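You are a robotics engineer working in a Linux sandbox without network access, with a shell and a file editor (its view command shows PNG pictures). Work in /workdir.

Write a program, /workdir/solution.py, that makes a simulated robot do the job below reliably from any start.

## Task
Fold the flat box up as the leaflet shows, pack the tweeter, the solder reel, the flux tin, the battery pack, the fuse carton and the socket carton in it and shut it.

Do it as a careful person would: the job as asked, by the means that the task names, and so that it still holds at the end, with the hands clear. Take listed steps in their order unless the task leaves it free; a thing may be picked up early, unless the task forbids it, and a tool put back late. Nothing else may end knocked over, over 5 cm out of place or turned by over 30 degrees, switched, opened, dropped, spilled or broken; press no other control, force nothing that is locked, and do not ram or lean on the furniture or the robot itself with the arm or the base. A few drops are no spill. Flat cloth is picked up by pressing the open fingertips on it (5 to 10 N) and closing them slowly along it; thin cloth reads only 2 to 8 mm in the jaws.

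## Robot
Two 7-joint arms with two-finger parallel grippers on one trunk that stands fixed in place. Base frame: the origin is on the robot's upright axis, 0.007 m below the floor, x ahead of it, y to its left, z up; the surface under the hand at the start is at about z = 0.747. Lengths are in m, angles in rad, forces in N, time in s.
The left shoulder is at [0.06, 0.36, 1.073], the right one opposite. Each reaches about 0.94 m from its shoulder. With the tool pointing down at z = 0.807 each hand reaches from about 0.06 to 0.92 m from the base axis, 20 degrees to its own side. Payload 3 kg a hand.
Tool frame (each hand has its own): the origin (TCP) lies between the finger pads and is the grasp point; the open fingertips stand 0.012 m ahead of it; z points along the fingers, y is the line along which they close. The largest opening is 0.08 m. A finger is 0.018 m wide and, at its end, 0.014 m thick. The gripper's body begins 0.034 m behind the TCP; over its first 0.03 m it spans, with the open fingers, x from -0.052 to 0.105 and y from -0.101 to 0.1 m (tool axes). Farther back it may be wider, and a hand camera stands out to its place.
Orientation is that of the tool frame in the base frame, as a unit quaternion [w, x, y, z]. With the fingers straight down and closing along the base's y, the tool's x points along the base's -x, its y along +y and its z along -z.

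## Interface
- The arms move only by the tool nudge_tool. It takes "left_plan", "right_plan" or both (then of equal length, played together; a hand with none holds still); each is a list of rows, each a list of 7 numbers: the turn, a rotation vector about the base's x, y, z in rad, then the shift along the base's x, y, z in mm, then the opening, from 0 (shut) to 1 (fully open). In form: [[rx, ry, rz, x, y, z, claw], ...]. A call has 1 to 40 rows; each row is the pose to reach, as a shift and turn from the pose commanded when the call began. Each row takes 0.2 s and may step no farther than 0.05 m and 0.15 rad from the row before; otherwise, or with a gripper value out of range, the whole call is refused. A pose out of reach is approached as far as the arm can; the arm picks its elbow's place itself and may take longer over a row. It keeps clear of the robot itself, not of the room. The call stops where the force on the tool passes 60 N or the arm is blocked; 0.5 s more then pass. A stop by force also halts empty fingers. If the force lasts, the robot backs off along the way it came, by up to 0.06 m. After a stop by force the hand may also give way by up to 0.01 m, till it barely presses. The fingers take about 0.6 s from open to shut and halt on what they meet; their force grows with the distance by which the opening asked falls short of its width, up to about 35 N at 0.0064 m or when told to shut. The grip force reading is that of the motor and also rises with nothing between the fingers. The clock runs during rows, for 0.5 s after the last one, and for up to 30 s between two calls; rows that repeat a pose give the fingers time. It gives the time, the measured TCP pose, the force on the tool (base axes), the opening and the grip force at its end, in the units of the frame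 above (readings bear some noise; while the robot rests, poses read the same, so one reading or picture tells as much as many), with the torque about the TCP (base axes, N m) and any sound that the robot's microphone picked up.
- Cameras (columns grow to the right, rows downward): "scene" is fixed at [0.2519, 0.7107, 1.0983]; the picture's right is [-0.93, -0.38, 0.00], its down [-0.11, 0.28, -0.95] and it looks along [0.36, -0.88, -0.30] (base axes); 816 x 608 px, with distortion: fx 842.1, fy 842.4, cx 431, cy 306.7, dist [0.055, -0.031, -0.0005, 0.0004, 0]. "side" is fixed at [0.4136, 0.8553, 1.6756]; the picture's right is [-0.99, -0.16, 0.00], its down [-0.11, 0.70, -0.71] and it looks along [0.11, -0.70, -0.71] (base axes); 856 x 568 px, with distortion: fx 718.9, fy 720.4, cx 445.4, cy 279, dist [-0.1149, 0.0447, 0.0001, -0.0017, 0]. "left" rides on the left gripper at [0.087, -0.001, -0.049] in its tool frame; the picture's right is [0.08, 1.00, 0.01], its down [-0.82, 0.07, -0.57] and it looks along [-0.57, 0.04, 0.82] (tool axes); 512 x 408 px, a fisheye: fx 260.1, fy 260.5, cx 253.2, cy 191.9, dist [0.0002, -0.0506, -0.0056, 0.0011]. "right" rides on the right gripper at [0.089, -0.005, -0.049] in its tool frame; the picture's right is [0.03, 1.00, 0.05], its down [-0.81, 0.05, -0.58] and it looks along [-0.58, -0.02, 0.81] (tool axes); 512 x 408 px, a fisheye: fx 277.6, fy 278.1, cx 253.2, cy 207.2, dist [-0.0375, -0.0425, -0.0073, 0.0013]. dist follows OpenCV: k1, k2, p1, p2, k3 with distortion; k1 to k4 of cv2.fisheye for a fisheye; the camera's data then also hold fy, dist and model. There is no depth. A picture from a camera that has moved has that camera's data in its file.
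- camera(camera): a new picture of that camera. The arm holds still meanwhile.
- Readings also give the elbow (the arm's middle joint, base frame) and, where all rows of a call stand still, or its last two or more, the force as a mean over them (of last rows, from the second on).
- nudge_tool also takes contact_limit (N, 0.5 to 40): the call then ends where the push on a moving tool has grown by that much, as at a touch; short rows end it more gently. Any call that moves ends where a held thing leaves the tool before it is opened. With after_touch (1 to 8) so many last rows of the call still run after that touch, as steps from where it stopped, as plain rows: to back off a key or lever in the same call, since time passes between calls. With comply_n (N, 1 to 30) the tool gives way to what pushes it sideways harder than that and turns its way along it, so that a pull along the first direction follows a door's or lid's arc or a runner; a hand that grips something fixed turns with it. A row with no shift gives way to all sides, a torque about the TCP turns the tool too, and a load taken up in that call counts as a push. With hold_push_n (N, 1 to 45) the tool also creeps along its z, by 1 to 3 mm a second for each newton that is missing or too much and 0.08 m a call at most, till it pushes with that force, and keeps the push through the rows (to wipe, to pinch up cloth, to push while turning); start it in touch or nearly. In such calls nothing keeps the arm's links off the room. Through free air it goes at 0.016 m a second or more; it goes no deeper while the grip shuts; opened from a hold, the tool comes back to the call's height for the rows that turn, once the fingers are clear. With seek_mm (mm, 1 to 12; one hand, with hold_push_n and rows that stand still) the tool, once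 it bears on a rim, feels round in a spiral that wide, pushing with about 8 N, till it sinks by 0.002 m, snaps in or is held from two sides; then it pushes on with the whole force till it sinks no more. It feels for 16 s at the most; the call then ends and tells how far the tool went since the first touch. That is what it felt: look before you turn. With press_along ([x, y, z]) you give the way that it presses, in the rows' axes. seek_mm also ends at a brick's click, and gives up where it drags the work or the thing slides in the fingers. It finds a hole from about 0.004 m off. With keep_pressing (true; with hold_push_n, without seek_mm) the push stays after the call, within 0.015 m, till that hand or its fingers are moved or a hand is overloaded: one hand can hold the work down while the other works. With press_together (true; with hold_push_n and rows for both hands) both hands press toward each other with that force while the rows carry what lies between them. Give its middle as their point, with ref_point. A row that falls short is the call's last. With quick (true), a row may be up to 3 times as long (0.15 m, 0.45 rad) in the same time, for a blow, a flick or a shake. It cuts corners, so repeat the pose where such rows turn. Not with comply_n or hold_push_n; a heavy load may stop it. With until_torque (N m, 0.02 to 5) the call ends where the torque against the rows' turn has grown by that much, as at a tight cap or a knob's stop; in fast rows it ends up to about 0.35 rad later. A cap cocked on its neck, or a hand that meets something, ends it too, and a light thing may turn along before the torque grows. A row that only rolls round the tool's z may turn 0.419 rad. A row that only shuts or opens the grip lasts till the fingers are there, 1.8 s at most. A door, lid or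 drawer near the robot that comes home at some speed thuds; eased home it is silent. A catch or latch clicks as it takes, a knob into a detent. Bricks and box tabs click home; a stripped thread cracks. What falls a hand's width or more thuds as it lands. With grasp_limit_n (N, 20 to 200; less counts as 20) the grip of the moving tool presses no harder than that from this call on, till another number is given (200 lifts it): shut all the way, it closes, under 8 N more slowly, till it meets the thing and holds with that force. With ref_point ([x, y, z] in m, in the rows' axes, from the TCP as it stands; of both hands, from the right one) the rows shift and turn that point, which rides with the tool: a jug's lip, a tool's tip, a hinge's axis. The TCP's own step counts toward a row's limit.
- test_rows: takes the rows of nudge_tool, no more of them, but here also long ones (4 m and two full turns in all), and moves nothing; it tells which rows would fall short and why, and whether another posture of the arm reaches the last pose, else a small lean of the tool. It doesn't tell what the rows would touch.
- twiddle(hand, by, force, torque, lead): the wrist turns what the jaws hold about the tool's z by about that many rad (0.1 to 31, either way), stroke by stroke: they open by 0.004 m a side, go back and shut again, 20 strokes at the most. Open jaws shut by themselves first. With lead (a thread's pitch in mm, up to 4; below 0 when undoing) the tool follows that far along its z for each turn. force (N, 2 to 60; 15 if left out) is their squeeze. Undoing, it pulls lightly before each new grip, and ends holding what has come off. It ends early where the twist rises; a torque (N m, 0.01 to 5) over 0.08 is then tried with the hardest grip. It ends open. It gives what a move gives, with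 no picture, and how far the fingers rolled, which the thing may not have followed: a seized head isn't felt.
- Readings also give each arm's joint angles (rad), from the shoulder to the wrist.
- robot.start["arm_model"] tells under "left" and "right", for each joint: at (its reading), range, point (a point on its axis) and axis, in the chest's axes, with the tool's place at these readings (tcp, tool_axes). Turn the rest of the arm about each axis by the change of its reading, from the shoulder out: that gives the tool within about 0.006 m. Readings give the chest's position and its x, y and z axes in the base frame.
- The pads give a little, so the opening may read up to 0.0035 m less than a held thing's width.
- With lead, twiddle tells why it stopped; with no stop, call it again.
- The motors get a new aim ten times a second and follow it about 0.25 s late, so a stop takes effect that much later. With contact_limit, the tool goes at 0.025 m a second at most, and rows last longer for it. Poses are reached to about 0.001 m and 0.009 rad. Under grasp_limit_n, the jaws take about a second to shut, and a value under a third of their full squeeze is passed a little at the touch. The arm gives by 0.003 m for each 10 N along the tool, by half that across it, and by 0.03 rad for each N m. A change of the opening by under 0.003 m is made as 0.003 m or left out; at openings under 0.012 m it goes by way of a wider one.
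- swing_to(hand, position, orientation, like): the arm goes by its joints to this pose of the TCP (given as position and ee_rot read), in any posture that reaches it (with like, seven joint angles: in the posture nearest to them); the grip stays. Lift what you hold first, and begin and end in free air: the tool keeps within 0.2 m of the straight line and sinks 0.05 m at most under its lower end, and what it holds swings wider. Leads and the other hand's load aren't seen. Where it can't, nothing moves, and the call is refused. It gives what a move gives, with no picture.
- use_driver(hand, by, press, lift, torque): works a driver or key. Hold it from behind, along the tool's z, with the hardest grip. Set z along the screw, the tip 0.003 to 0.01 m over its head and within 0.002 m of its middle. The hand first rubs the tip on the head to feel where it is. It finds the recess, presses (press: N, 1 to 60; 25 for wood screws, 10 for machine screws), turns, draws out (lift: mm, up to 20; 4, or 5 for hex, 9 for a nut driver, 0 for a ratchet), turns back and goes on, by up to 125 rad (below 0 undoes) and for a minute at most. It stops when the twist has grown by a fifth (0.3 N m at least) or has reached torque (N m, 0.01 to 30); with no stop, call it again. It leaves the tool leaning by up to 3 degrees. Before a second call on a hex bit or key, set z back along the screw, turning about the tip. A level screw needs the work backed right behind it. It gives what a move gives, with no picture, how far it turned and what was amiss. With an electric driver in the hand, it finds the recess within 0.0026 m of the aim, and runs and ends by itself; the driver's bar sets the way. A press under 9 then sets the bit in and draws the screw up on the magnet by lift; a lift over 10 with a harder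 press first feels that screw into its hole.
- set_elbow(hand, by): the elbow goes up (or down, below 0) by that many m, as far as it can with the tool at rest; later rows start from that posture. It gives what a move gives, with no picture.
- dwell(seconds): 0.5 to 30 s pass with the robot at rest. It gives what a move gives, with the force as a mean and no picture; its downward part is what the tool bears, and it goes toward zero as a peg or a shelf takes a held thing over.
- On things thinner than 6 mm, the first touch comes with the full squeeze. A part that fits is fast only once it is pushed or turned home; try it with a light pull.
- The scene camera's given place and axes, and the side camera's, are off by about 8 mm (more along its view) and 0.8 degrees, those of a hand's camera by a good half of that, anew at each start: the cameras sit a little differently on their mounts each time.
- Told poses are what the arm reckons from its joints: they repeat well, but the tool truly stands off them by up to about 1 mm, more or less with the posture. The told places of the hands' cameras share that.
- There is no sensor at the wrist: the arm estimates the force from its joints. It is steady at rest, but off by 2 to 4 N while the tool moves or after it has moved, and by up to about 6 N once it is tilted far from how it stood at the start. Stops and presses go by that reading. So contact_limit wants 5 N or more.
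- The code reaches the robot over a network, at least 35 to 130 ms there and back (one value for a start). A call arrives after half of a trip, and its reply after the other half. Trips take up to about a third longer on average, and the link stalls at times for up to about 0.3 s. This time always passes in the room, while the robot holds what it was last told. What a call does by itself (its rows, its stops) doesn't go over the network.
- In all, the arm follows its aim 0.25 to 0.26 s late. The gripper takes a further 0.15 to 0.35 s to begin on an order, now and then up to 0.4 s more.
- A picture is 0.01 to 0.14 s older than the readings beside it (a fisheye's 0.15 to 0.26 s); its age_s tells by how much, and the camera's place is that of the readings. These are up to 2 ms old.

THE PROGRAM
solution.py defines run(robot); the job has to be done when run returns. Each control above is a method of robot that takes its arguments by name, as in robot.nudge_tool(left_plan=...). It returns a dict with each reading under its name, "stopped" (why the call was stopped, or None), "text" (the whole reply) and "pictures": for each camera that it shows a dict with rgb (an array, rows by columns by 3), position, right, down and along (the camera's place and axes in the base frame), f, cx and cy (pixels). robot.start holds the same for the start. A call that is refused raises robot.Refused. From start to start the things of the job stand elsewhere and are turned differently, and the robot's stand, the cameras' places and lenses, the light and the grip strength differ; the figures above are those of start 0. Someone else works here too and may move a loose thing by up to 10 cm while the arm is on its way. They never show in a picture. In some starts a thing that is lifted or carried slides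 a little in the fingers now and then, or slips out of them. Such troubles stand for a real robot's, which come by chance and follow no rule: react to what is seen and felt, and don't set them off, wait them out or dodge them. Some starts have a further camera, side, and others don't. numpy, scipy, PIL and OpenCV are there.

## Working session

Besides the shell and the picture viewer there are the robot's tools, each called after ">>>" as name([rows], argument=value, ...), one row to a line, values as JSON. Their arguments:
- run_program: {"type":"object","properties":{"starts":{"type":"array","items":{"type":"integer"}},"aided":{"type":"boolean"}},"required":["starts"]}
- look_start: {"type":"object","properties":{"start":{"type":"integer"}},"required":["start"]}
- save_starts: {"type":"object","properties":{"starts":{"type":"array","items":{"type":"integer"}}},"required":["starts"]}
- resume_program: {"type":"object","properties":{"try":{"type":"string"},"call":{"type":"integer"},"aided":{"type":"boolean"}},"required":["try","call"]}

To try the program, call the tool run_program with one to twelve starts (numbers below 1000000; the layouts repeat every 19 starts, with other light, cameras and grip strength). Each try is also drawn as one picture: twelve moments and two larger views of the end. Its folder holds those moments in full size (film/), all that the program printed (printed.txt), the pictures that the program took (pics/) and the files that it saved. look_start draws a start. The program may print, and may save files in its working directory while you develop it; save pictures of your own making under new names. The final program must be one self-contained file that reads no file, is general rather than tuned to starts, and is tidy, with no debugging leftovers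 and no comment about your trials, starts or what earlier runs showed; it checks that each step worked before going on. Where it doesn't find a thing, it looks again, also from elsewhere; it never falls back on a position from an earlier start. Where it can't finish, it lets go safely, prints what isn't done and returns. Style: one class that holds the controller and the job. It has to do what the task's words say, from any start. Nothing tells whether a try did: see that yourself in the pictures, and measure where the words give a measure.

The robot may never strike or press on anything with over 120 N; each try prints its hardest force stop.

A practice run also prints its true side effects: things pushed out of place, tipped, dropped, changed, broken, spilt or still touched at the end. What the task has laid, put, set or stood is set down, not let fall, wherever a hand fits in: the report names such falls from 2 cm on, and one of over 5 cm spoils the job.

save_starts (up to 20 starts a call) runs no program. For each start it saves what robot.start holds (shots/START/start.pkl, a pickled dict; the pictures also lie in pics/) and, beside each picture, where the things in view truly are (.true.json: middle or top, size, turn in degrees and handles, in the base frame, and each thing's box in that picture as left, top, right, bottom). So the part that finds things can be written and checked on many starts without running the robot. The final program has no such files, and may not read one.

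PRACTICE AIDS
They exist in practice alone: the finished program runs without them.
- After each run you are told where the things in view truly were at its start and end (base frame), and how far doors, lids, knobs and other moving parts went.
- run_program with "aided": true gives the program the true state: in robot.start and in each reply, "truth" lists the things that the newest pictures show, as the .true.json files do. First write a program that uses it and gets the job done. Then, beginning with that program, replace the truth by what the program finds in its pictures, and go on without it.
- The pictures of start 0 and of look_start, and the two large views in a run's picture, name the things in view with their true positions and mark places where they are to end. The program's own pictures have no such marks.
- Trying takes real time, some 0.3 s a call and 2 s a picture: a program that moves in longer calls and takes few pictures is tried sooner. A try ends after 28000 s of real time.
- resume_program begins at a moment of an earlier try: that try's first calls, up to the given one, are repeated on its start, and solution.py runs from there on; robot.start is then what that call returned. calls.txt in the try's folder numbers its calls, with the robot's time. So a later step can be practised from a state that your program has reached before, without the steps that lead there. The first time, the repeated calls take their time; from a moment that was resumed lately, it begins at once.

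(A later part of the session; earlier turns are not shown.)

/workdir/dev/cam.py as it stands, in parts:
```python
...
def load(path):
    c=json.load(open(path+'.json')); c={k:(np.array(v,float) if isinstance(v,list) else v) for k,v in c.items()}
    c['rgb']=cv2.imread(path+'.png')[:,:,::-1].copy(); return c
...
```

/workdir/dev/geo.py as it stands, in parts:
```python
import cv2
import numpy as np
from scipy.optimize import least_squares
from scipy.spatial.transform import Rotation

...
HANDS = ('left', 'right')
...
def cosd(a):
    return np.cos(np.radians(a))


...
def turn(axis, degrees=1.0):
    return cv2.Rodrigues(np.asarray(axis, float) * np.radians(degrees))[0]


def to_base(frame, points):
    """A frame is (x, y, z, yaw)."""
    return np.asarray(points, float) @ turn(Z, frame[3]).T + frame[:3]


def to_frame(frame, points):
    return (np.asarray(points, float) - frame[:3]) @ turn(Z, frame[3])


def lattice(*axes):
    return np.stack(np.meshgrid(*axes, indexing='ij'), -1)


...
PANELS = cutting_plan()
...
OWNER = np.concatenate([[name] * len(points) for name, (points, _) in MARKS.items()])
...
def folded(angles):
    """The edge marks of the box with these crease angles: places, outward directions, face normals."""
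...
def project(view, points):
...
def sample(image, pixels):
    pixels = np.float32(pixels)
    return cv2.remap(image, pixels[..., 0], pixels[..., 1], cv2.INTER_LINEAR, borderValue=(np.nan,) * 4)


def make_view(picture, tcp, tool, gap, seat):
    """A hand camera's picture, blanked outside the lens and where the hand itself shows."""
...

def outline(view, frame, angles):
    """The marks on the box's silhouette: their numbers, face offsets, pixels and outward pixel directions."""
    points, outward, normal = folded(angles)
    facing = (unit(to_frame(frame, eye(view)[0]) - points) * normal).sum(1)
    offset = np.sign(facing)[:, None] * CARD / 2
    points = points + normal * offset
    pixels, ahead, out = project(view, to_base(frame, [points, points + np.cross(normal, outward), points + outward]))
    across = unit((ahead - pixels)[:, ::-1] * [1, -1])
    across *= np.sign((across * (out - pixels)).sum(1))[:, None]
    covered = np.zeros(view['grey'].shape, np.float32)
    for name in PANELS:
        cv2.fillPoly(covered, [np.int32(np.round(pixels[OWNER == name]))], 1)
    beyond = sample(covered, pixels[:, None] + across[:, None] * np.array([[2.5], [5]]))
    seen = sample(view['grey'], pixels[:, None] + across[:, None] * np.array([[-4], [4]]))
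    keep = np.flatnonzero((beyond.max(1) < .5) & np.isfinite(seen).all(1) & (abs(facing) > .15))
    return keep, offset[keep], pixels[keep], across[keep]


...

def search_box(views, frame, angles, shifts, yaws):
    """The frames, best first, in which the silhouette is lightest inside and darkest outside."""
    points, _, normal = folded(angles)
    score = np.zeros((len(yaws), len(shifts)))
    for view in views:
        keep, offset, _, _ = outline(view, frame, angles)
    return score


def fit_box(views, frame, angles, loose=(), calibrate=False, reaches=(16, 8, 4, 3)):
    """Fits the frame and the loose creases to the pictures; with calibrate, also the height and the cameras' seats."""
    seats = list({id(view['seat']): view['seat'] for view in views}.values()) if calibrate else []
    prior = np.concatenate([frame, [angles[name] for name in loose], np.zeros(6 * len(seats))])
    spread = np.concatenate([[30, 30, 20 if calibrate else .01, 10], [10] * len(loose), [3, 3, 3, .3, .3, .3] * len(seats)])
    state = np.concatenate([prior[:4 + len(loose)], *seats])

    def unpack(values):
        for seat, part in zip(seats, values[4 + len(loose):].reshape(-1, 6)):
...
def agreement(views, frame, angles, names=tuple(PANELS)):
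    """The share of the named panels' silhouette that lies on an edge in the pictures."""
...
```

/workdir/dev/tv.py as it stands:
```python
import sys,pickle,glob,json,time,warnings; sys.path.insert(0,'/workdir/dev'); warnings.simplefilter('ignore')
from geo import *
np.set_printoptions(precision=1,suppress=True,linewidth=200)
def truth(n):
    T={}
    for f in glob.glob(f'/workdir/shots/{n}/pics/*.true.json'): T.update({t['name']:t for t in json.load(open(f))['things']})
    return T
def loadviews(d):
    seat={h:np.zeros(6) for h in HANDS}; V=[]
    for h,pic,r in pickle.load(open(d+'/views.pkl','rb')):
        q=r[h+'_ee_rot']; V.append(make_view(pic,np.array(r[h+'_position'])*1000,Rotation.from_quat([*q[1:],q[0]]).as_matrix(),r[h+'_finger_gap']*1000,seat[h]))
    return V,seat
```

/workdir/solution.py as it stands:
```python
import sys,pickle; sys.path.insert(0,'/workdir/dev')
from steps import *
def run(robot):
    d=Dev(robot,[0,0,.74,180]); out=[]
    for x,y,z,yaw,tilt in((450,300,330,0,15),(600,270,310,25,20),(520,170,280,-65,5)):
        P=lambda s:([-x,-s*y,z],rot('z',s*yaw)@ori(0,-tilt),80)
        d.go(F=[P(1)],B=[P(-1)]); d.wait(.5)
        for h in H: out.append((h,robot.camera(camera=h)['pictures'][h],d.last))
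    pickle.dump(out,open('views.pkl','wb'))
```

View /workdir/dev/a.png

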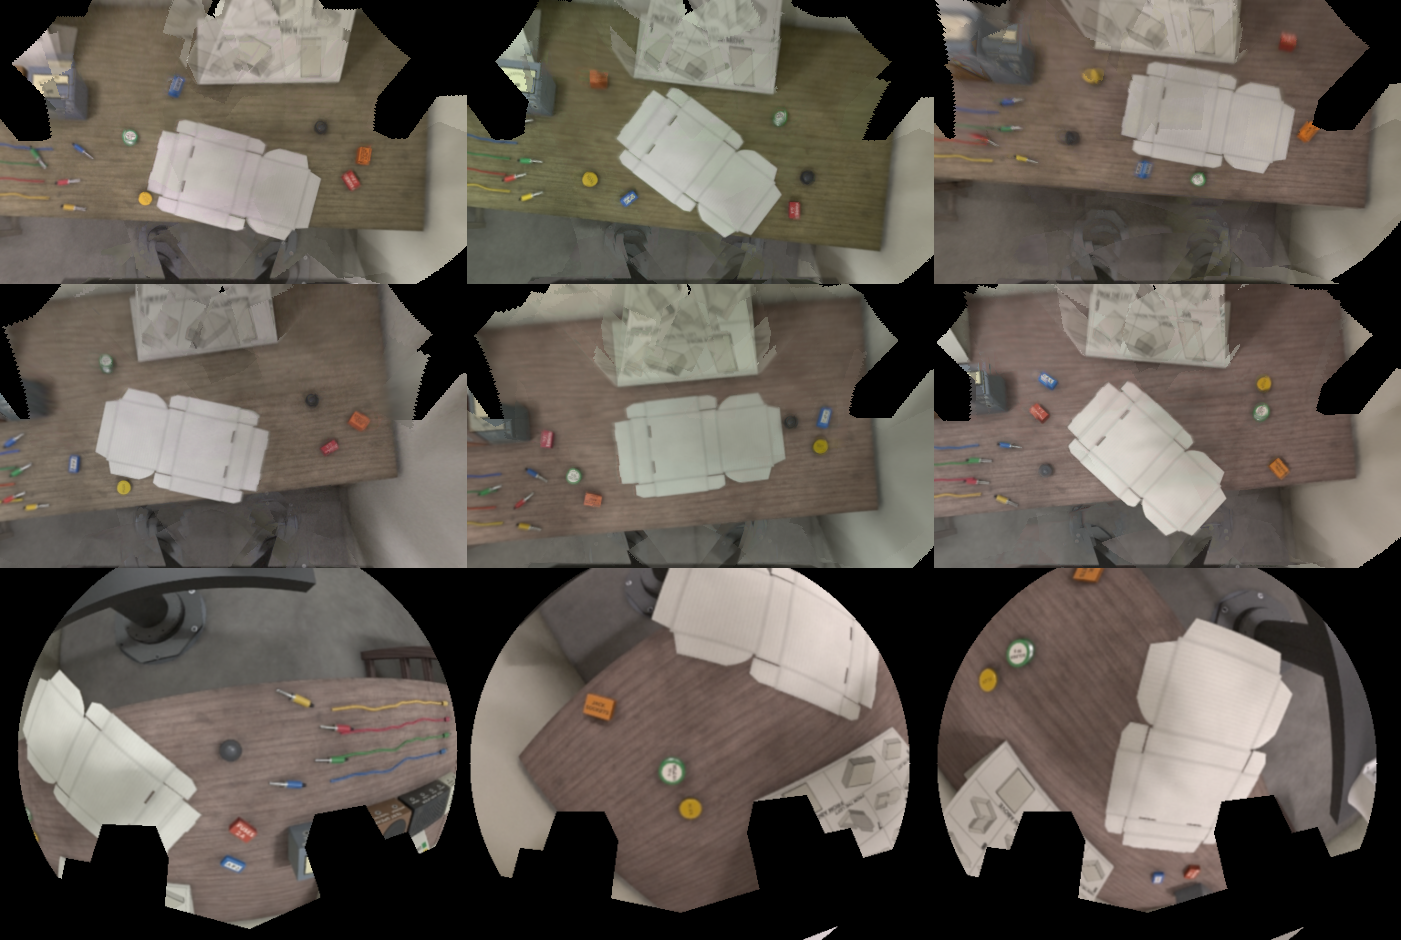

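```bash
cd /workdir; for n in 024 028 030 036 042; do echo "== $n"; grep -v "^import\|^from" runs/${n}_start3/solution.py | cut -c1-330; done; for n in 024 028 030; do echo == $n; cut -c1-190 runs/${n}_start3/printed.txt | grep -v "^arc" | head -22; done
```

```text
== 024
def run(robot):
    d=Dev(robot)
    d.go(F=[([200,-120,150],ori(-90),80)],B=[([0,50,100],ori(90),80)])
    # carry to the canonical place
    def W(s,x,z,dx=0,dy=0,yaw=0):
        Q=rot('z',yaw); return (Q@np.array([s*(x+53.5),0,z])+[dx,60+dy,0],Q@ori(-90*s),80)
    def both(way,**kw): d.go(F=[W(1,*w) for w in way],B=[W(-1,*w) for w in way],**kw)
    d.go(B=[W(-1,150,40)]); both([(150,40),(150,10)]); both([(150,-.5),(138.5,-.5),(138.5,1)],step=4)
    both([(138.5,1,50,45,5)],step=15); both([(150,1,50,45,5),(150,40,50,45,5)],step=10); d.show('moved',''); d.rebox()
    pair(d,0,96.5,45.5,'sides'); d.rebox()
    d.go(F=[([130,-150,70],ori(-90,0,-10),0)])
    pin(d,0,50,12)
    ear(d,'F',1,-1); ear(d,'F',-1,-1)
    d.pic('scene')
== 028
def run(robot):
    d=Dev(robot)
    move_item(d,'F','battery pack',(.68,.3))
    d.go(F=[([200,-120,150],ori(-90),80)],B=[([0,50,100],ori(90),80)])
    # carry to the canonical place
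    def W(s,x,z,dx=0,dy=0,yaw=0):
        Q=rot('z',yaw); return (Q@np.array([s*(x+53.5),0,z])+[dx,60+dy,0],Q@ori(-90*s),80)
    def both(way,**kw): d.go(F=[W(1,*w) for w in way],B=[W(-1,*w) for w in way],**kw)
    d.go(B=[W(-1,150,40)]); both([(150,40),(150,10)]); both([(150,-.5),(138.5,-.5),(138.5,1)],step=4)
    both([(138.5,1,50,15,5)],step=15); both([(150,1,50,15,5),(150,40,50,15,5)],step=10); d.rebox()
    pair(d,0,96.5,45.5,'sides'); d.rebox()
    d.go(F=[([130,-150,70],ori(-90,0,-10),0)])
    pin(d,0,60,14)
    ear(d,'F',1,-1); ear(d,'F',-1,-1)
    d.go(F=[([0,-230,75],ori(0),80)])
    front(d)
    d.pic('scene')
== 030
def run(robot):
    d=Dev(robot); d.show()
    d.go(F=[([0,-78,12],ori(0),0)]*2,grasp_limit_n=20); d.show('shut','F')
    for z in(8,4,0):
        d.go(F=[[0,-78,z]],step=2); d.show('down','F')
    d.go(F=[(None,None,30)]); d.show('open','F')
    d.go(F=[[0,-78,150]]); d.show('up','F')
    d.pic('scene','F')
== 036
def el(d): print('  elbows',[np.round(d.last[h+'_elbow'],2).tolist() for h in H],[np.round(d.last[h+'_joint angles'],1).tolist() for h in H])
def run(robot):
    d=Dev(robot); d.show('',''); el(d)
    pinwall(d); el(d)
    ear(d,'B',1,1,150); el(d); ear(d,'B',-1,1,148); el(d)
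    d.pic('scene')
    back(d); el(d)
    d.pic('scene')
== 042
def run(robot):
    d=Dev(robot)
    print(d.last['right_elbow'],d.last['right_joint angles'])
    d.last=robot.set_elbow(hand='right',by=.1); print(d.last['clock'],d.last['right_elbow'],d.last['right_joint angles'],d.last['text'][-200:]); d.sync('right')
    pinwall(d)
    ear(d,'B',1,1,157); ear(d,'B',-1,1,157)
    d.go(B=[[-50,200,90]])
    back2(d)
    d.go(F=[[35,-78,100]])
    d.go(F=[([195,0,120],ori(-90),80)],B=[([-195,250,150],ori(90),80)]); d.rebox()
    Z=d.truth()['flat box left lid wing']['centre'][2]*1000-d.o[2]; print('wing z',Z)
    squeeze(d,214,92,38,Z,False); d.rebox()
    flap2(d)
    d.pic('scene')
== 024
moved t=13 box[55.3 45. 2. ] y-180 t0
pre t=18 F[194.5 -1. 3. ] e[ 3.5 -1. -1. ] f[10.2 0.1 0.3] g79.2 B[-195.1 1.4 5.3] e[-4.1 1.4 1.3] f[-8.6 -2.7 -2.4] g79.2 box[0. 1. 6.] y180 t0
cycle t=22 box[-1. 1. 11.] y180 t4 BW=2 RBE=2
cycle t=27 box[-1. 1. 14.] y180 t6
buckle t=29 F[192.2 -1. 7.6] e[ 6.5 -1. -1.8] f[16.3 -0.6 -1.3] g78.5 B[-192.6 2.5 12.1] e[-6.9 2.5 2.7] f[-16. -1.8 -1.2] g78.5 box[ 0. 1. 11.] y180 t5 LS=2
in12 t=33 F[164.3 -0.1 25.4] e[ 2.3 -0.1 -1. ] f[ 9.6 -0.3 -1.3] g79.4 B[-164.7 1.2 26.6] e[-2.7 1.2 0.2] f[-6.8 -1.8 -0.4] g79.4 box[-28. 1. 14.] y180 t7 BW=0 LS=128 RS=6
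in2 t=34 F[156.9 -1. 25.2] e[ 4.9 -1. -1.2] f[15.2 -1.6 -0.2] g78.8 B[-158.3 1.9 27.9] e[-6.3 1.9 1.5] f[-12.5 -0.4 -0.1] g78.8 box[-31. 2. 8.] y179 t3 LBE=-2 LFE=-2 LS=137 RS=24
in-8 t=36 F[144.6 -0.1 29.5] e[ 2.6 -0.1 3.1] f[12.4 -2.7 7.7] g78.8 B[-148.3 1.6 29.1] e[-6.3 1.6 2.7] f[-11.9 -0.9 0.3] g78.8 box[-28. 1. 1.] y180 t0 LBE=-4 LFE=-4 RS=58
in-18 t=37 F[133.5 0. 28.5] e[1.5 0. 2.1] f[7.6 0.9 6.4] g79.4 B[-136.2 0.9 29.2] e[-4.2 0.9 2.8] f[-9.2 -1.7 1.7] g79.0 box[-18. 1. 1.] y180 t0 LBE=-6 LFE=-6 LS=140 RS=91
in-25 t=38 F[127.1 -0.2 26.1] e[ 2.5 -0.2 -0.3] f[ 6.9 -0.6 0.2] g79.4 B[-128. 0.8 28.8] e[-3.4 0.8 2.4] f[-6.9 -0.6 2.1] g79.2 box[-10. 1. 1.] y180 t0 RS=122
sides t=46 box[-9. 1. 1.] y180 t0 LBE=-1 LFE=-1 LS=83 RS=71
ear t=55 F[ 60.2 -62.6 24.5] e[ 0.3 -0.2 0.5] f[ 1.3 -0.9 -0.6] g0.0 box[-1. -0. 1.] y180 t0 RFE=134 RS=74
-> t=61 box[-2. -0. 1.] y-180 t0 RFE=77 RS=69
ear t=66 F[-59.4 -62.8 24. ] e[ 0.5 -0.4 -0. ] f[ 2.7 -1.1 0. ] g0.0 box[-2. -1. 1.] y-180 t0 LFE=135 LS=86
-> t=73 box[-2. -1. 1.] y-180 t0 LFE=77 LS=81
== 028
sides t=54 box[-4. 2. 1.] y180 t0 LS=82 RS=78
-> t=69 box[-1. -1. 1.] y180 t0 RFE=79
-> t=81 box[-2. -2. 1.] y180 t0 LFE=78 LS=80
pre t=87 F[ 0.6 -230.4 2.1] e[ 0.6 -4.9 -0.9] f[ 0.7 -12.3 -1.7] g78.7 box[-2. -1. 1.] y180 t0 RS=76
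up t=101 F[ 0.8 -132.5 88.1] e[0.8 0. 0.1] f[ 1.1 -3.2 0.1] g80.0 box[-3. 2. 1.] y180 t0 FW=87 IW=6 LS=78 RFE=88 WT=7
over t=102 F[ 0.6 -116.2 85.1] e[ 0.6 -0.7 0.1] f[-0.1 -4.3 -0.1] g79.6 box[-3. 2. 1.] y180 t0 FW=94 IW=9 LFE=108 RFE=105 WT=11
over t=103 F[ 0.2 -104.8 77.7] e[0.2 0.7 2.7] f[ 2.7 -2.4 5.6] g80.0 box[-3. 2. 1.] y180 t0 IW=13 LFE=112 RFE=107 WT=25
over t=104 F[ -0.6 -103.3 65.6] e[-0.6 1.1 3.4] f[ 1.9 -0.8 5.5] g80.0 box[-3. 2. 1.] y180 t0 LFE=102 RFE=103 WT=39
over t=106 F[ -0.6 -97.4 53.3] e[-0.6 1.6 3.8] f[2.6 0.3 7.8] g80.0 box[-3. 2. 1.] y180 t0 LFE=108 RFE=109 WT=54
over t=106 F[ -0.7 -95.2 46.1] e[-0.7 -0.5 5.4] f[ 3.1 -6.1 12.2] g79.6 box[-3. 2. 1.] y180 t0 LFE=111 RFE=111 WT=63
over t=107 F[ -1.3 -91. 45.8] e[-1.3 -2.3 7.1] f[ 1.4 -9. 14.8] g79.4 box[-3. 2. 1.] y180 t0 WT=65
pinch t=112 F[ -1.8 -66.9 40.3] e[-1.8 -0. 7. ] f[ 2.6 -5.3 16.2] g35.0 box[-3. -2. 1.] y179 t0 FW=91 LFE=101 LS=91 RFE=107 RS=92 WT=88
pinch t=113 F[ -0.2 -66.3 23.6] e[-0.2 0.4 1.6] f[2.5 0.5 4.5] g35.0 box[-2. -0. 1.] y179 t0 IW=45 LFE=91 LS=89 RFE=92 RS=89
pinch t=114 F[ -0.1 -68.6 16.8] e[-0.1 1.1 0.8] f[2.3 1.2 4. ] g29.3 box[-3. -0. 1.] y180 t0 IW=49 WT=97
pinch t=115 F[ -0.1 -73. 14.9] e[-0.1 1. 2.9] f[3. 1.3 7.3] g21.5 box[-3. -0. 1.] y180 t0 FW=89 IW=65 RFE=90 WT=94
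   ! ['stopped in row 1 (left hand): the held thing left the tool; the commanded pose is now the measured one']
STOP t=117 F[ -0.1 -76.2 12.6] e[0. 0. 0.] f[1.3 1.3 1.6] g14.8 B[ 0.4 199.8 80. ] e[ 0.4 -0.2 -0. ] f[ 0.9 -1.4 -1.9] g80.0 box[-2. -0. 1.] y180 t0 IW=98 WT=73
Traceback (most recent call last):
== 030
t=117 F[ 1.9 -76.1 12.4] e[0. 0. 0.] f[1.3 1.3 1.6] g14.8 B[ 2.2 199.9 80.1] e[0. 0. 0.] f[ 0.9 -1.4 -1.9] g80.0 box[0. 0. 1.] y180 t0 FW=89 IW=98 LS=88 RFE=90 RS=88 WT=73
shut t=118 F[ -0.6 -78.3 12.7] e[-0.6 -0.3 0.7] f[ 3.2 1.9 -0.5] g9.3 box[-3. -0. 2.] y180 t0 IW=109 WT=71
down t=119 F[ -0.8 -78.2 12.3] e[-0.8 -0.2 4.3] f[ 6.8 0.1 10.7] g9.3 box[-3. -0. 1.] y180 t0
down t=120 F[ -0.9 -78.3 11.9] e[-0.9 -0.3 7.9] f[ 9.3 -1.1 20.6] g9.3 box[-3. 1. 1.] y180 t0 IW=105 WT=76
   ! ['heard: click, click']
down t=121 F[ -1.2 -78.1 9.6] e[-1.2 -0.1 9.6] f[10. -2.8 27.8] g9.3 box[-3. 1. 1.] y180 t0 IW=100 WT=80
open t=122 F[ -1.2 -78. 9.5] e[-1.2 -0. 9.5] f[ 2.6 -0.5 -0.3] g30.4 box[-3. 1. 1.] y180 t0
up t=124 F[ -0.3 -78.4 150.6] e[-0.3 -0.4 0.6] f[ 0.9 1.3 -0.6] g30.4 box[-3. 1. 1.] y180 t0
```

```bash
cd /workdir; python - <<'EOF'
s=open('dev/geo.py').read()
a=s.index('def search_box'); b=s.index('def fit_box')
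s=s[:a]+'''def search_box(views, frame, angles, shifts, turns):
    """The few frames, among these shifts and turns, whose silhouette is lightest inside and darkest outside."""
    points, outward, _ = folded(angles)
    shifts = lattice(*shifts, [0]).reshape(-1, 1, 3)
    score = np.zeros((len(turns), len(shifts)))
    for view in views:
        keep = outline(view, frame, angles, whole=True)[0][::7]
        for i, by in enumerate(turns):
            inside, outside = (sample(view['grey'], project(view, shifts + to_base(frame + [0, 0, 0, by], marks)))
                               for marks in points[keep] + np.multiply.outer([-10, 10], outward[keep]))
            score[i] += np.nansum(np.clip(np.log((inside + 4) / (outside + 4)), -.3, .5), axis=1)
    return [frame + [*shifts[score[i].argmax(), 0], turns[i]] for i in np.argsort(-score.max(1))[:6]]


'''+s[b:]
s=s.replace("def outline(view, frame, angles):","def outline(view, frame, angles, whole=False):")
s=s.replace("""    covered = np.zeros(view['grey'].shape, np.float32)
    for name in PANELS:
        cv2.fillPoly(covered, [np.int32(np.round(pixels[OWNER == name]))], 1)
    beyond = sample(covered, pixels[:, None] + across[:, None] * np.array([[2.5], [5]]))
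""","""    drawn = pixels - pixels.min(0) + 8
    covered = np.zeros(np.int32(drawn.max(0) + 9)[::-1], np.float32)
    for name in PANELS:
        cv2.fillPoly(covered, [np.int32(np.round(drawn[OWNER == name]))], 1)
    beyond = sample(covered, drawn[:, None] + across[:, None] * np.array([[2.5], [5]]))
""").replace("& np.isfinite(seen).all(1) &","& (whole | np.isfinite(seen).all(1)) &")
s=s.replace('''def to_base(frame, points):
    """A frame is (x, y, z, yaw)."""
    return np.asarray(points, float) @ turn(Z, frame[3]).T + frame[:3]
''','''def axes_of(frame):
    """A frame is (x, y, z, yaw). It is mirrored where need be, so that its x always points to the robot."""
    return turn(Z, frame[3]) * [1 if cosd(frame[3]) < 0 else -1, 1, 1]


def to_base(frame, points):
    return np.asarray(points, float) @ axes_of(frame).T + frame[:3]
''').replace("- frame[:3]) @ turn(Z, frame[3])","- frame[:3]) @ axes_of(frame)")
s=s.replace("from scipy.optimize import least_squares","from scipy.optimize import least_squares, linear_sum_assignment").replace("import numpy as np\n","import numpy as np\nfrom scipy import ndimage\n")
s+='''

# ---------------------------------------------------------------- the bench and the parts

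CELL = 4.0
CELLS = lattice(np.arange(200, 1060, CELL), np.arange(-800, 720, CELL), [0.0])[:, :, 0]

# hue (None for black), usual size, whether round, share of the height that shows the colour
PARTS = {'tweeter': (None, (42, 42, 19), True, .3),
         'solder reel': (133, (42, 42, 20), True, 1),
         'flux tin': (48, (41, 41, 18), True, .3),
         'battery pack': (221, (52, 30, 16), False, 1),
         'fuse carton': (0, (47, 30, 18), False, 1),
         'socket carton': (23, (48, 32, 20), False, 1)}


def morph(image, operation, cells):
    return cv2.morphologyEx(np.float32(image), operation, cv2.getStructuringElement(cv2.MORPH_ELLIPSE, (cells, cells)))


def colours(view, points):
    """The colours at these points, as shares of the card's white."""
    return np.float32(sample(view['rgb'], project(view, points)) / view['white'])


def brownness(rgb, wood):
    """1 for the wood's tint and 0 for grey, whatever the shade."""
    tint, woody = (np.log(c + .02) - np.log(c + .02).mean(-1, keepdims=True) for c in (rgb, wood))
    return tint @ woody / (woody @ woody), np.linalg.norm(tint - woody, axis=-1)


def likeness(rgb, hue, wood):
    """How strongly each pixel shows a part's colour."""
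    if hue is None:
        dark = 1 - (rgb @ [2, 0, -1]) / (wood @ [2, 0, -1]) / 1.2
        grey = 1.2 - abs(brownness(cv2.blur(rgb, (3, 3)), wood)[0]) - 4 * np.maximum(np.ptp(rgb, axis=-1) - .08, 0)
        return np.nan_to_num(np.clip(dark, 0, 1) * np.clip(grey, 0, 1))
    h, s, v = cv2.split(cv2.cvtColor(np.nan_to_num(rgb), cv2.COLOR_RGB2HSV))
    warm = hue < 90
    off = ((h - hue + 180) % 360 - 180) / (20 if warm else 45)
    return np.clip(s * v - (np.ptp(wood) if warm else 0), 0, 1) * np.exp(-off ** 2) * (1 if warm else 2)


def find_parts(views, wood, allowed, height):
    """Where the parts are, of those that show as a patch of their colour and size."""
    tops = [colours(view, CELLS + [0, 0, height + 17]) for view in views]
    seen = [morph(np.isfinite(top[..., 0]), cv2.MORPH_ERODE, 13) for top in tops]
    scores = []
    for name, (hue, *_) in PARTS.items():
        total = 0
        for top, weight in zip(tops, seen):
            patch = morph(likeness(top, hue, wood), cv2.MORPH_CLOSE, {'solder reel': 11, 'battery pack': 7}.get(name, 3))
            total += weight * (morph(patch, cv2.MORPH_OPEN, 5) - morph(patch, cv2.MORPH_OPEN, 19))
        scores.append(cv2.GaussianBlur(total / np.maximum(sum(seen), 1), (0, 0), 2.5) * allowed)
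    scores = np.array(scores)
    best = scores.max(0)
    rows, cols = np.nonzero((best == morph(best, cv2.MORPH_DILATE, 13)) & (best > .03))
    table = scores[:, rows, cols]
    if DEBUG: return scores
    return {list(PARTS)[i]: CELLS[rows[j], cols[j]] + [0, 0, height]
            for i, j in zip(*linear_sum_assignment(-table)) if table[i, j] > .1}


def chart_bench(views, frame):
    """The wood's colour, and which cells are bench, which bare wood, and how high what stands on the rest may be."""
    top = np.ma.median(np.ma.masked_invalid([colours(view, CELLS + [0, 0, frame[2]]) for view in views]), axis=0).filled(np.nan)
    blank = np.zeros(CELLS.shape[:2], np.uint8)
    marks = (to_base(frame, folded({})[0]) - CELLS[0, 0])[:, 1::-1] / CELL
    for name in PANELS:
        cv2.fillPoly(blank, [np.int32(np.round(marks[OWNER == name]))], 1)
    away = ndimage.distance_transform_edt(blank == 0) * CELL
    wood = np.nanmedian(top[(away > 12) & (away < 70)], axis=0)
    brown, odd = brownness(cv2.blur(top, (3, 3)), wood)
    shade = top.mean(2) / wood.mean()
    bare = (brown > .55) & (odd < .25) & (shade > .4) & (shade < 1.45)
    return wood, top, bare, away
DEBUG=True
'''
open('dev/geo.py','w').write(s)
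EOF
cat >> dev/tv.py <<'EOF'
def tframe(n):
    b=truth(n)['flat box']; return np.array([b['centre'][0]*1000,b['centre'][1]*1000,(b['centre'][2]*1000-1.5+b['foot_top_z'][0]*1000+b['foot_top_z'][1]*1000-3)/3,b['yaw']])
def whiten(V,f):
    P=to_base(f,lattice(np.linspace(-80,80,9),np.linspace(-160,260,20),[3])[:,:,0])
    for v in V: v['white']=np.nanmedian([sample(w['rgb'],project(w,P)) for w in V if w['seat'] is v['seat']],axis=(0,1,2))
def startviews(n):
    r=pickle.load(open(f'/workdir/shots/{n}/start.pkl','rb')); V=[]
    for h in HANDS:
        q=r[h+'_ee_rot']; V.append(make_view(r['pictures'][h],np.array(r[h+'_position'])*1000,Rotation.from_quat([*q[1:],q[0]]).as_matrix(),80,np.zeros(6)))
    return V
SHOTS=sorted(int(d.split('/')[-1]) for d in glob.glob('/workdir/shots/*'))
def sheet(ims,cols,out='a'):
    ims=[np.clip(np.nan_to_num(i),0,255).astype(np.uint8) for i in ims]; ims=[i if i.ndim==3 else np.dstack([i]*3) for i in ims]; ims+=[0*ims[0]]*(-len(ims)%cols)
    cv2.imwrite(f'/workdir/dev/{out}.png',np.vstack([np.hstack(ims[i:i+cols]) for i in range(0,len(ims),cols)])[:,:,::-1])
EOF
cat > /tmp/t.py <<'EOF'
import sys; sys.path.insert(0,'/workdir/dev')
from tv import *
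ims=[]
def rep(n,V,f):
    whiten(V,f); V=[v for v in V if np.isfinite(v['white']).all()]; wood,top,bare,away=chart_bench(V,f); T=truth(n)
    al=morph(morph(bare|(away<12),cv2.MORPH_OPEN,7),cv2.MORPH_CLOSE,25)
    S=find_parts(V,wood,al,f[2]); out=[]
    for s,name in zip(S,PARTS):
        d=np.linalg.norm(CELLS[...,:2]-np.array(T[name]['centre'][:2])*1000,axis=2)
        o=np.min([np.linalg.norm(CELLS[...,:2]-np.array(T[m]['centre'][:2])*1000,axis=2) for m in PARTS],0)
        out.append(f'{s[d<18].max()*100:3.0f}/{s[o>40].max()*100:<3.0f}')
    print(n,*out,np.round(wood*100))
    return top,bare
for n in(0,4,8,13,16,18):
    V,seat=loadviews(f'/workdir/runs/048_start{n}'); f0=tframe(n)
    t=time.time(); C=search_box(V[2:],np.array([600,0,740,180.]),{},(np.arange(-220,221,16),np.arange(-300,301,16)),np.arange(-180,180,6))
    F=[fit_box(V,c,{},reaches=(20,10,6))[0] for c in C]; print([round(agreement(V,f,{}),2).item() for f in F],[int(f[3]) for f in F],round(time.time()-t,1))
    f,a=fit_box(V,f0,{},calibrate=True); top,bare=rep(n,V,f); ims+=[bare[::-1,::-1]*255]
for n in SHOTS[::2]:
    V=startviews(n); f,a=fit_box(V,tframe(n),{},calibrate=True); top,bare=rep(n,V,f); ims+=[(top*(255+bare[...,None]*[0,200,0]))[::-1,::-1]]
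sheet([cv2.resize(np.float32(i),None,fx=.75,fy=.75) for i in ims[1:]],5)
EOF
python /tmp/t.py
```

```text
[0.93, 0.93, 0.55, 0.51, 0.54, 0.93] [164, 164, 341, 347, 341, 164] 1.4
0   0/15   41/20   57/8    49/15   32/3    56/5   [50. 47. 39.]
[0.87, 0.88, 0.56, 0.55, 0.87, 0.58] [142, 142, 324, 321, 142, 325] 1.4
4  38/27   25/4    48/12   70/9    21/4    34/7   [48. 44. 32.]
[0.77, 0.76, 0.59, 0.59, 0.5, 0.79] [169, 169, 350, 351, 344, 167] 1.4
8  17/19   34/6    41/10   43/22   23/7    47/9   [54. 46. 42.]
[0.87, 0.54, 0.87, 0.88, 0.52, 0.54] [348, 169, 348, 348, 165, 170] 1.3
13  10/17   15/21   47/8    38/42   18/7    32/7   [50. 45. 38.]
[0.9, 0.89, 0.49, 0.52, 0.49, 0.92] [186, 186, 6, 4, 9, 186] 1.3
16  23/64   30/6    51/7    59/16   12/10   26/9   [65. 53. 50.]
[0.94, 0.53, 0.53, 0.94, 0.94, 0.54] [136, 319, 314, 136, 136, 313] 1.4
18  15/17   28/3    47/7    50/16   24/8    41/7   [44. 38. 38.]
0   0/0     0/0     0/2     0/1     0/0     0/0   [48. 44. 33.]
2   0/0     0/1     0/0     0/3     0/0     0/2   [50. 43. 40.]
4   0/0     0/1     0/2     0/5     0/0     0/0   [54. 50. 36.]
6   0/0     0/2     0/2     0/2     0/0     0/4   [58. 52. 44.]
8   0/0     0/2     0/1     0/10    0/2     0/6   [55. 47. 42.]
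10   0/0     0/2     0/3    64/11    0/0     0/1   [45. 40. 31.]
12   0/0     0/1     0/1     0/2     0/2     0/4   [63. 56. 48.]
14   0/0    17/1     0/3     0/3     0/2     0/10  [59. 54. 39.]
16   0/0     0/0     0/0     0/1     0/1     0/1   [61. 50. 46.]
18   0/0     0/0     0/0     0/2     0/1     0/0   [46. 38. 36.]
20   0/0     0/3     0/1     0/3     0/0     0/1   [57. 51. 44.]
32   0/0     0/0    28/1     0/1     0/0     0/1   [59. 51. 43.]
57   0/0     0/1     0/1     0/1     0/0     0/0   [41. 38. 28.]
202   0/0     0/0     0/1     0/2     0/3     0/6   [61. 51. 43.]
404   0/0    19/2     0/0     0/2     0/0     0/0   [53. 47. 42.]
1006   0/0     0/1     0/0     0/1     0/1     0/2   [62. 52. 49.]
30008   0/0     0/0     0/1     0/1     0/0     0/2   [41. 34. 29.]
500010  41/11    0/2    39/4     0/6     0/0     0/2   [44. 41. 35.]
700012   0/0    35/1     0/1     0/3     0/1     0/6   [51. 45. 38.]
999999   0/0     0/1     0/1    44/5     0/0     0/1   [55. 51. 44.]
```

View /workdir/dev/a.png

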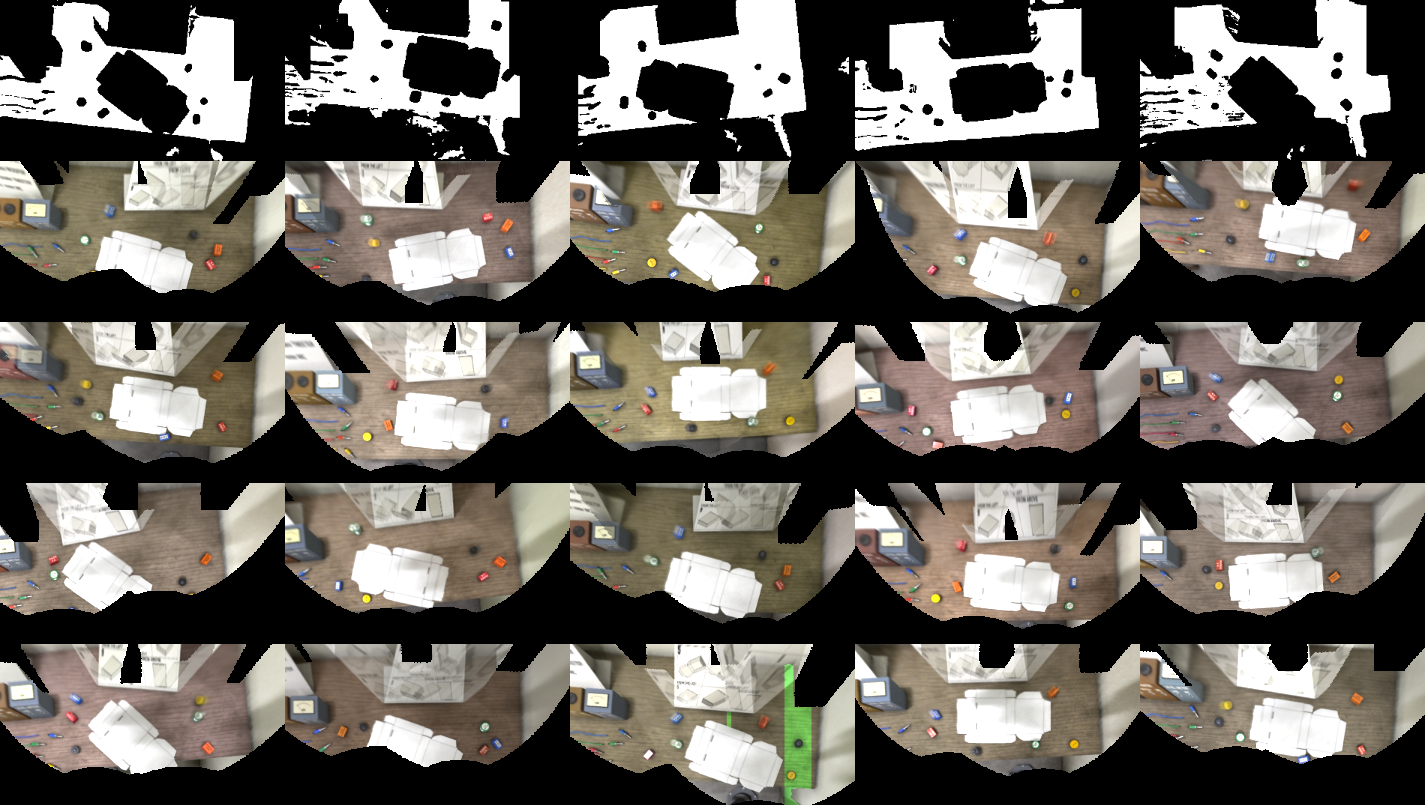

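```bash
cd /workdir; python - <<'EOF'
s=open('dev/geo.py').read()
a=s.index('def brownness')
s=s[:a]+'''def against(rgb, wood):
    """How much lighter than the wood these colours are, and how their tint differs (logarithms)."""
    ratio = np.log((rgb + .02) / (wood + .02))
    return ratio.mean(-1), ratio - ratio.mean(-1, keepdims=True)


def likeness(rgb, hue, wood):
    """How strongly each pixel shows a part's colour."""
    if hue is None:
        light, tint = against(rgb, wood)
        dark = np.clip(.1 - light - np.clip(tint @ [1, 0, -1], -.4, .4), 0, 1.2) / 2
        return np.nan_to_num(dark * np.clip(2 - np.ptp(rgb, axis=-1) / .12, 0, 1))
    h, s, v = cv2.split(cv2.cvtColor(np.nan_to_num(rgb), cv2.COLOR_RGB2HSV))
    floor, width, gain = (np.ptp(wood), 22, 1) if hue < 90 else (.06, 45, 2)
    return gain * np.maximum(s * v - floor, 0) * np.exp(-(((h - hue + 180) % 360 - 180) / width) ** 2)


def find_parts(views, wood, allowed, height):
    """Where the parts are, of those that show as a patch of their colour and size."""
    tops = [colours(view, CELLS + [0, 0, height + 17]) for view in views]
    seen = [morph(np.isfinite(top[..., 0]), cv2.MORPH_ERODE, 13)
            * (300 / np.linalg.norm(CELLS + [0, 0, height] - view['at'], axis=2)) ** 4 for top, view in zip(tops, views)]
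    scores = []
    for name, (hue, *_) in PARTS.items():
        total = 0
        for top, weight in zip(tops, seen):
            patch = morph(likeness(top, hue, wood), cv2.MORPH_CLOSE, {'solder reel': 11, 'battery pack': 7}.get(name, 5))
            total += weight * (morph(patch, cv2.MORPH_OPEN, 5 + 2 * PARTS[name][2]) - morph(patch, cv2.MORPH_OPEN, 19))
        scores.append(cv2.GaussianBlur(total / (sum(seen) + .01), (0, 0), 2.5))
    scores = np.float32(scores)
    if DEBUG: return scores*allowed
    best = scores.max(0)
    rows, cols = np.nonzero((best == morph(best, cv2.MORPH_DILATE, 13)) & (best > .1) & allowed)
    table = scores[:, rows, cols]
    return {list(PARTS)[i]: CELLS[rows[j], cols[j]] + [0, 0, height]
            for i, j in zip(*linear_sum_assignment(-table)) if table[i, j] > .1}


def find_rim(tops, through, heading, offsets, turns):
    """The straight line of strongest colour change near a given one: a point on it and its inward heading."""
    def strength(offset, by):
        inward = turn(Z, heading + by)
        line = through + inward[:, 0] * offset + np.outer(np.arange(-300, 301, 8), inward[:, 1])
        cells = (line + np.multiply.outer([6, -6], inward[:, :1].T) - CELLS[0, 0])[..., 1::-1] / CELL
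        light, tint = against(*np.concatenate([sample(top, cells) for top in tops], axis=1))
        steps = np.column_stack([light, 4 * tint])[np.isfinite(light)]
        return np.linalg.norm(np.median(steps, axis=0)) if len(steps) > 40 else 0

    offset, by = max(lattice(offsets, turns).reshape(-1, 2), key=lambda line: strength(*line))
    return through + turn(Z, heading + by)[:, 0] * offset, heading + by


def chart_bench(views, frame):
    """The wood's colour, the bench's frame at its front right corner, and how high things may stand on each cell."""
    tops = [colours(view, CELLS + [0, 0, frame[2]]) for view in views]
    front, heading = find_rim(tops, 255 * X, 0, np.arange(0, frame[0] - 310, 4), np.arange(-14, 15))
    deep, left = turn(Z, heading).T[:2]
    end, _ = find_rim(tops, front + 280 * deep, heading + 90, np.arange(-780, -430, 4), [0])
    bench = np.array([*(end - 280 * deep)[:2], frame[2], heading + 180])
    ahead, beyond, _ = np.moveaxis(to_frame(bench, CELLS), -1, 0)

    top = np.ma.median(np.ma.masked_invalid(tops), axis=0).filled(np.nan)
    blank = np.zeros(CELLS.shape[:2], np.uint8)
    marks = (to_base(frame, folded({})[0]) - CELLS[0, 0])[:, 1::-1] / CELL
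    for name in PANELS:
        cv2.fillPoly(blank, [np.int32(np.round(marks[OWNER == name]))], 1)
    away = ndimage.distance_transform_edt(blank == 0) * CELL
    open_bench = (ahead < -8) & (beyond < -8) & (away > 12)
    wood = np.nanmedian(top[open_bench & (ahead > -380)], axis=0)
    light, tint = against(top, wood)
    bare = (light > -.7) & (light < -.55 * np.log(wood.mean())) & (np.linalg.norm(tint, axis=2) < .17)
    taken = open_bench & ~bare
    bulky = morph(morph(taken, cv2.MORPH_CLOSE, 5), cv2.MORPH_OPEN, 19)
    bulky = morph(morph(bulky, cv2.MORPH_DILATE, 11) * taken, cv2.MORPH_CLOSE, 15)
    heights = np.where((bulky > 0) | (beyond > 0), 400, 16 * morph(taken, cv2.MORPH_OPEN, 2))
    return wood, bench, heights, top
DEBUG=True
'''
open('dev/geo.py','w').write(s)
EOF
cat > /tmp/t.py <<'EOF'
import sys; sys.path.insert(0,'/workdir/dev')
from tv import *
ims=[]
def rep(n,V,f,survey):
    whiten(V,f); V=[v for v in V if np.isfinite(v['white']).all()]; t=time.time(); wood,bench,Hh,top=chart_bench(V,f); T=truth(n); t1=time.time()-t
    L=to_frame(bench,CELLS); al=(morph(Hh>100,cv2.MORPH_DILATE,9)==0)&((L[...,0]<-10)|(not survey))
    S=find_parts(V,wood,al,f[2]); out=[]
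    for s,name in zip(S,PARTS):
        d=np.linalg.norm(CELLS[...,:2]-np.array(T[name]['centre'][:2])*1000,axis=2)
        o=np.min([np.linalg.norm(CELLS[...,:2]-np.array(T[m]['centre'][:2])*1000,axis=2) for m in PARTS],0)
        out.append(f'{s[d<18].max()*100:3.0f}/{s[o>40].max()*100:<3.0f}')
    print(n,*out,*([bench,round(t1,1),round(time.time()-t,1)] if survey else []))
    ims.append((np.nan_to_num(top)*(200+(Hh>100)[...,None]*[150,0,0]+(L[...,:1]>0)*[0,0,200])+(Hh==16)[...,None]*[0,150,0])[::-1,::-1])
for n in(0,4,8,13,16,18):
    V,seat=loadviews(f'/workdir/runs/048_start{n}'); f0=tframe(n)
    f,a=fit_box(V,f0,{},calibrate=True); rep(n,V,f,1)
for n in SHOTS:
    V=startviews(n); f,a=fit_box(V,tframe(n),{},calibrate=True); rep(n,V,f,0)
sheet([cv2.resize(np.float32(i),None,fx=.9,fy=.9) for i in ims[:16]],4)
EOF
python /tmp/t.py
```

```text
0  36/15   35/8    58/2    45/15   34/2    59/4   [ 243.  -567.8  751.1  167. ] 0.3 0.7
4  43/12   21/1    56/2    73/5    22/7    35/6   [ 301.8 -588.1  749.8  174. ] 0.3 0.7
8  37/13    0/0    42/2     0/15   24/3    52/9   [ 487.8 -642.7  740.6  172. ] 0.4 0.8
13  39/15    6/0     0/1    26/30   21/3    35/5   [ 294.4 -507.3  735.2  168. ] 0.3 0.7
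16  42/36   19/1    52/1    50/10   17/8    31/7   [ 526.9 -597.9  745.9  190. ] 0.3 0.7
18  23/17   20/1    48/2    45/7    28/8    45/5   [ 334.9 -601.3  741.7  175. ] 0.3 0.7
0  31/16   28/5     0/2    38/15   31/6    45/11 
1  30/22   25/1    51/3    50/2    22/4    41/10 
2   0/15   34/4    56/6    32/5    35/8    60/18 
3  39/23   28/3    52/3   111/30   26/4    39/5  
4  45/32   21/1    60/3    67/15   20/9    43/7  
5  42/13   47/15   58/4     0/7    39/4    73/13 
6  44/24   37/1    33/2    40/7    21/5    34/7  
7  32/14   15/1     0/4    23/21   19/5    52/15 
8  38/35   30/2    47/5    60/21   20/13   64/16 
9  44/22   29/12   36/1    15/15   16/3    35/6  
10  33/17   22/1    44/3    60/10   22/2    37/4  
11  37/13   27/2    51/3    29/6     0/1    49/5  
12  40/17    0/0    67/3    73/5    21/5    56/7  
13  39/31    6/10   46/2    37/29   29/5    55/10 
14  46/36   19/1    51/3    47/8    24/3    42/10 
15   0/32   17/1    51/2    55/5    31/2    51/4  
16  41/18   15/1    55/1    68/12   16/2     7/2  
17   0/42   15/1    49/2    48/7     0/2    43/5  
18  26/42   25/2    48/3    45/9    28/8    43/8  
19  42/37   36/14   48/6    72/44   24/4    49/12 
20  47/9    35/2     0/2     0/0    27/4    53/8  
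21   0/13   33/2    58/5    58/6    20/2    51/10 
32  42/19    3/1    59/2    21/18   26/6    48/11 
38  31/27   34/7    22/2    65/16   19/3    41/6  
57  32/32   24/9     0/2    47/12   16/3    34/7  
101  41/24   32/1    37/2    62/5     0/9    41/14 
202  39/27   21/1    80/7    27/5    28/7    68/7  
303   0/34   19/1    32/2    41/9    21/2    46/5  
404  33/20   18/1    43/2     0/4    25/2    42/5  
505  37/42   26/1    43/2    31/5     0/2    44/6  
1006  25/14   18/2    37/3    57/19   42/8    51/10 
2007  36/39   25/1    20/5    50/3    20/2    56/5  
30008  35/24   24/1     0/2    31/16   12/1    38/6  
40009  23/10   38/1    51/3   101/14   29/3    25/4  
500010  31/25   42/1    37/6    61/5     1/3    27/5  
600011  34/18   60/3    64/2   110/19   34/21   43/10 
700012  36/24   32/1    67/3    75/6    27/2    46/6  
800013  12/20   19/2     0/3    45/15   30/5    55/11 
999999  27/16   53/2    56/2    37/3    27/2    46/7  
```

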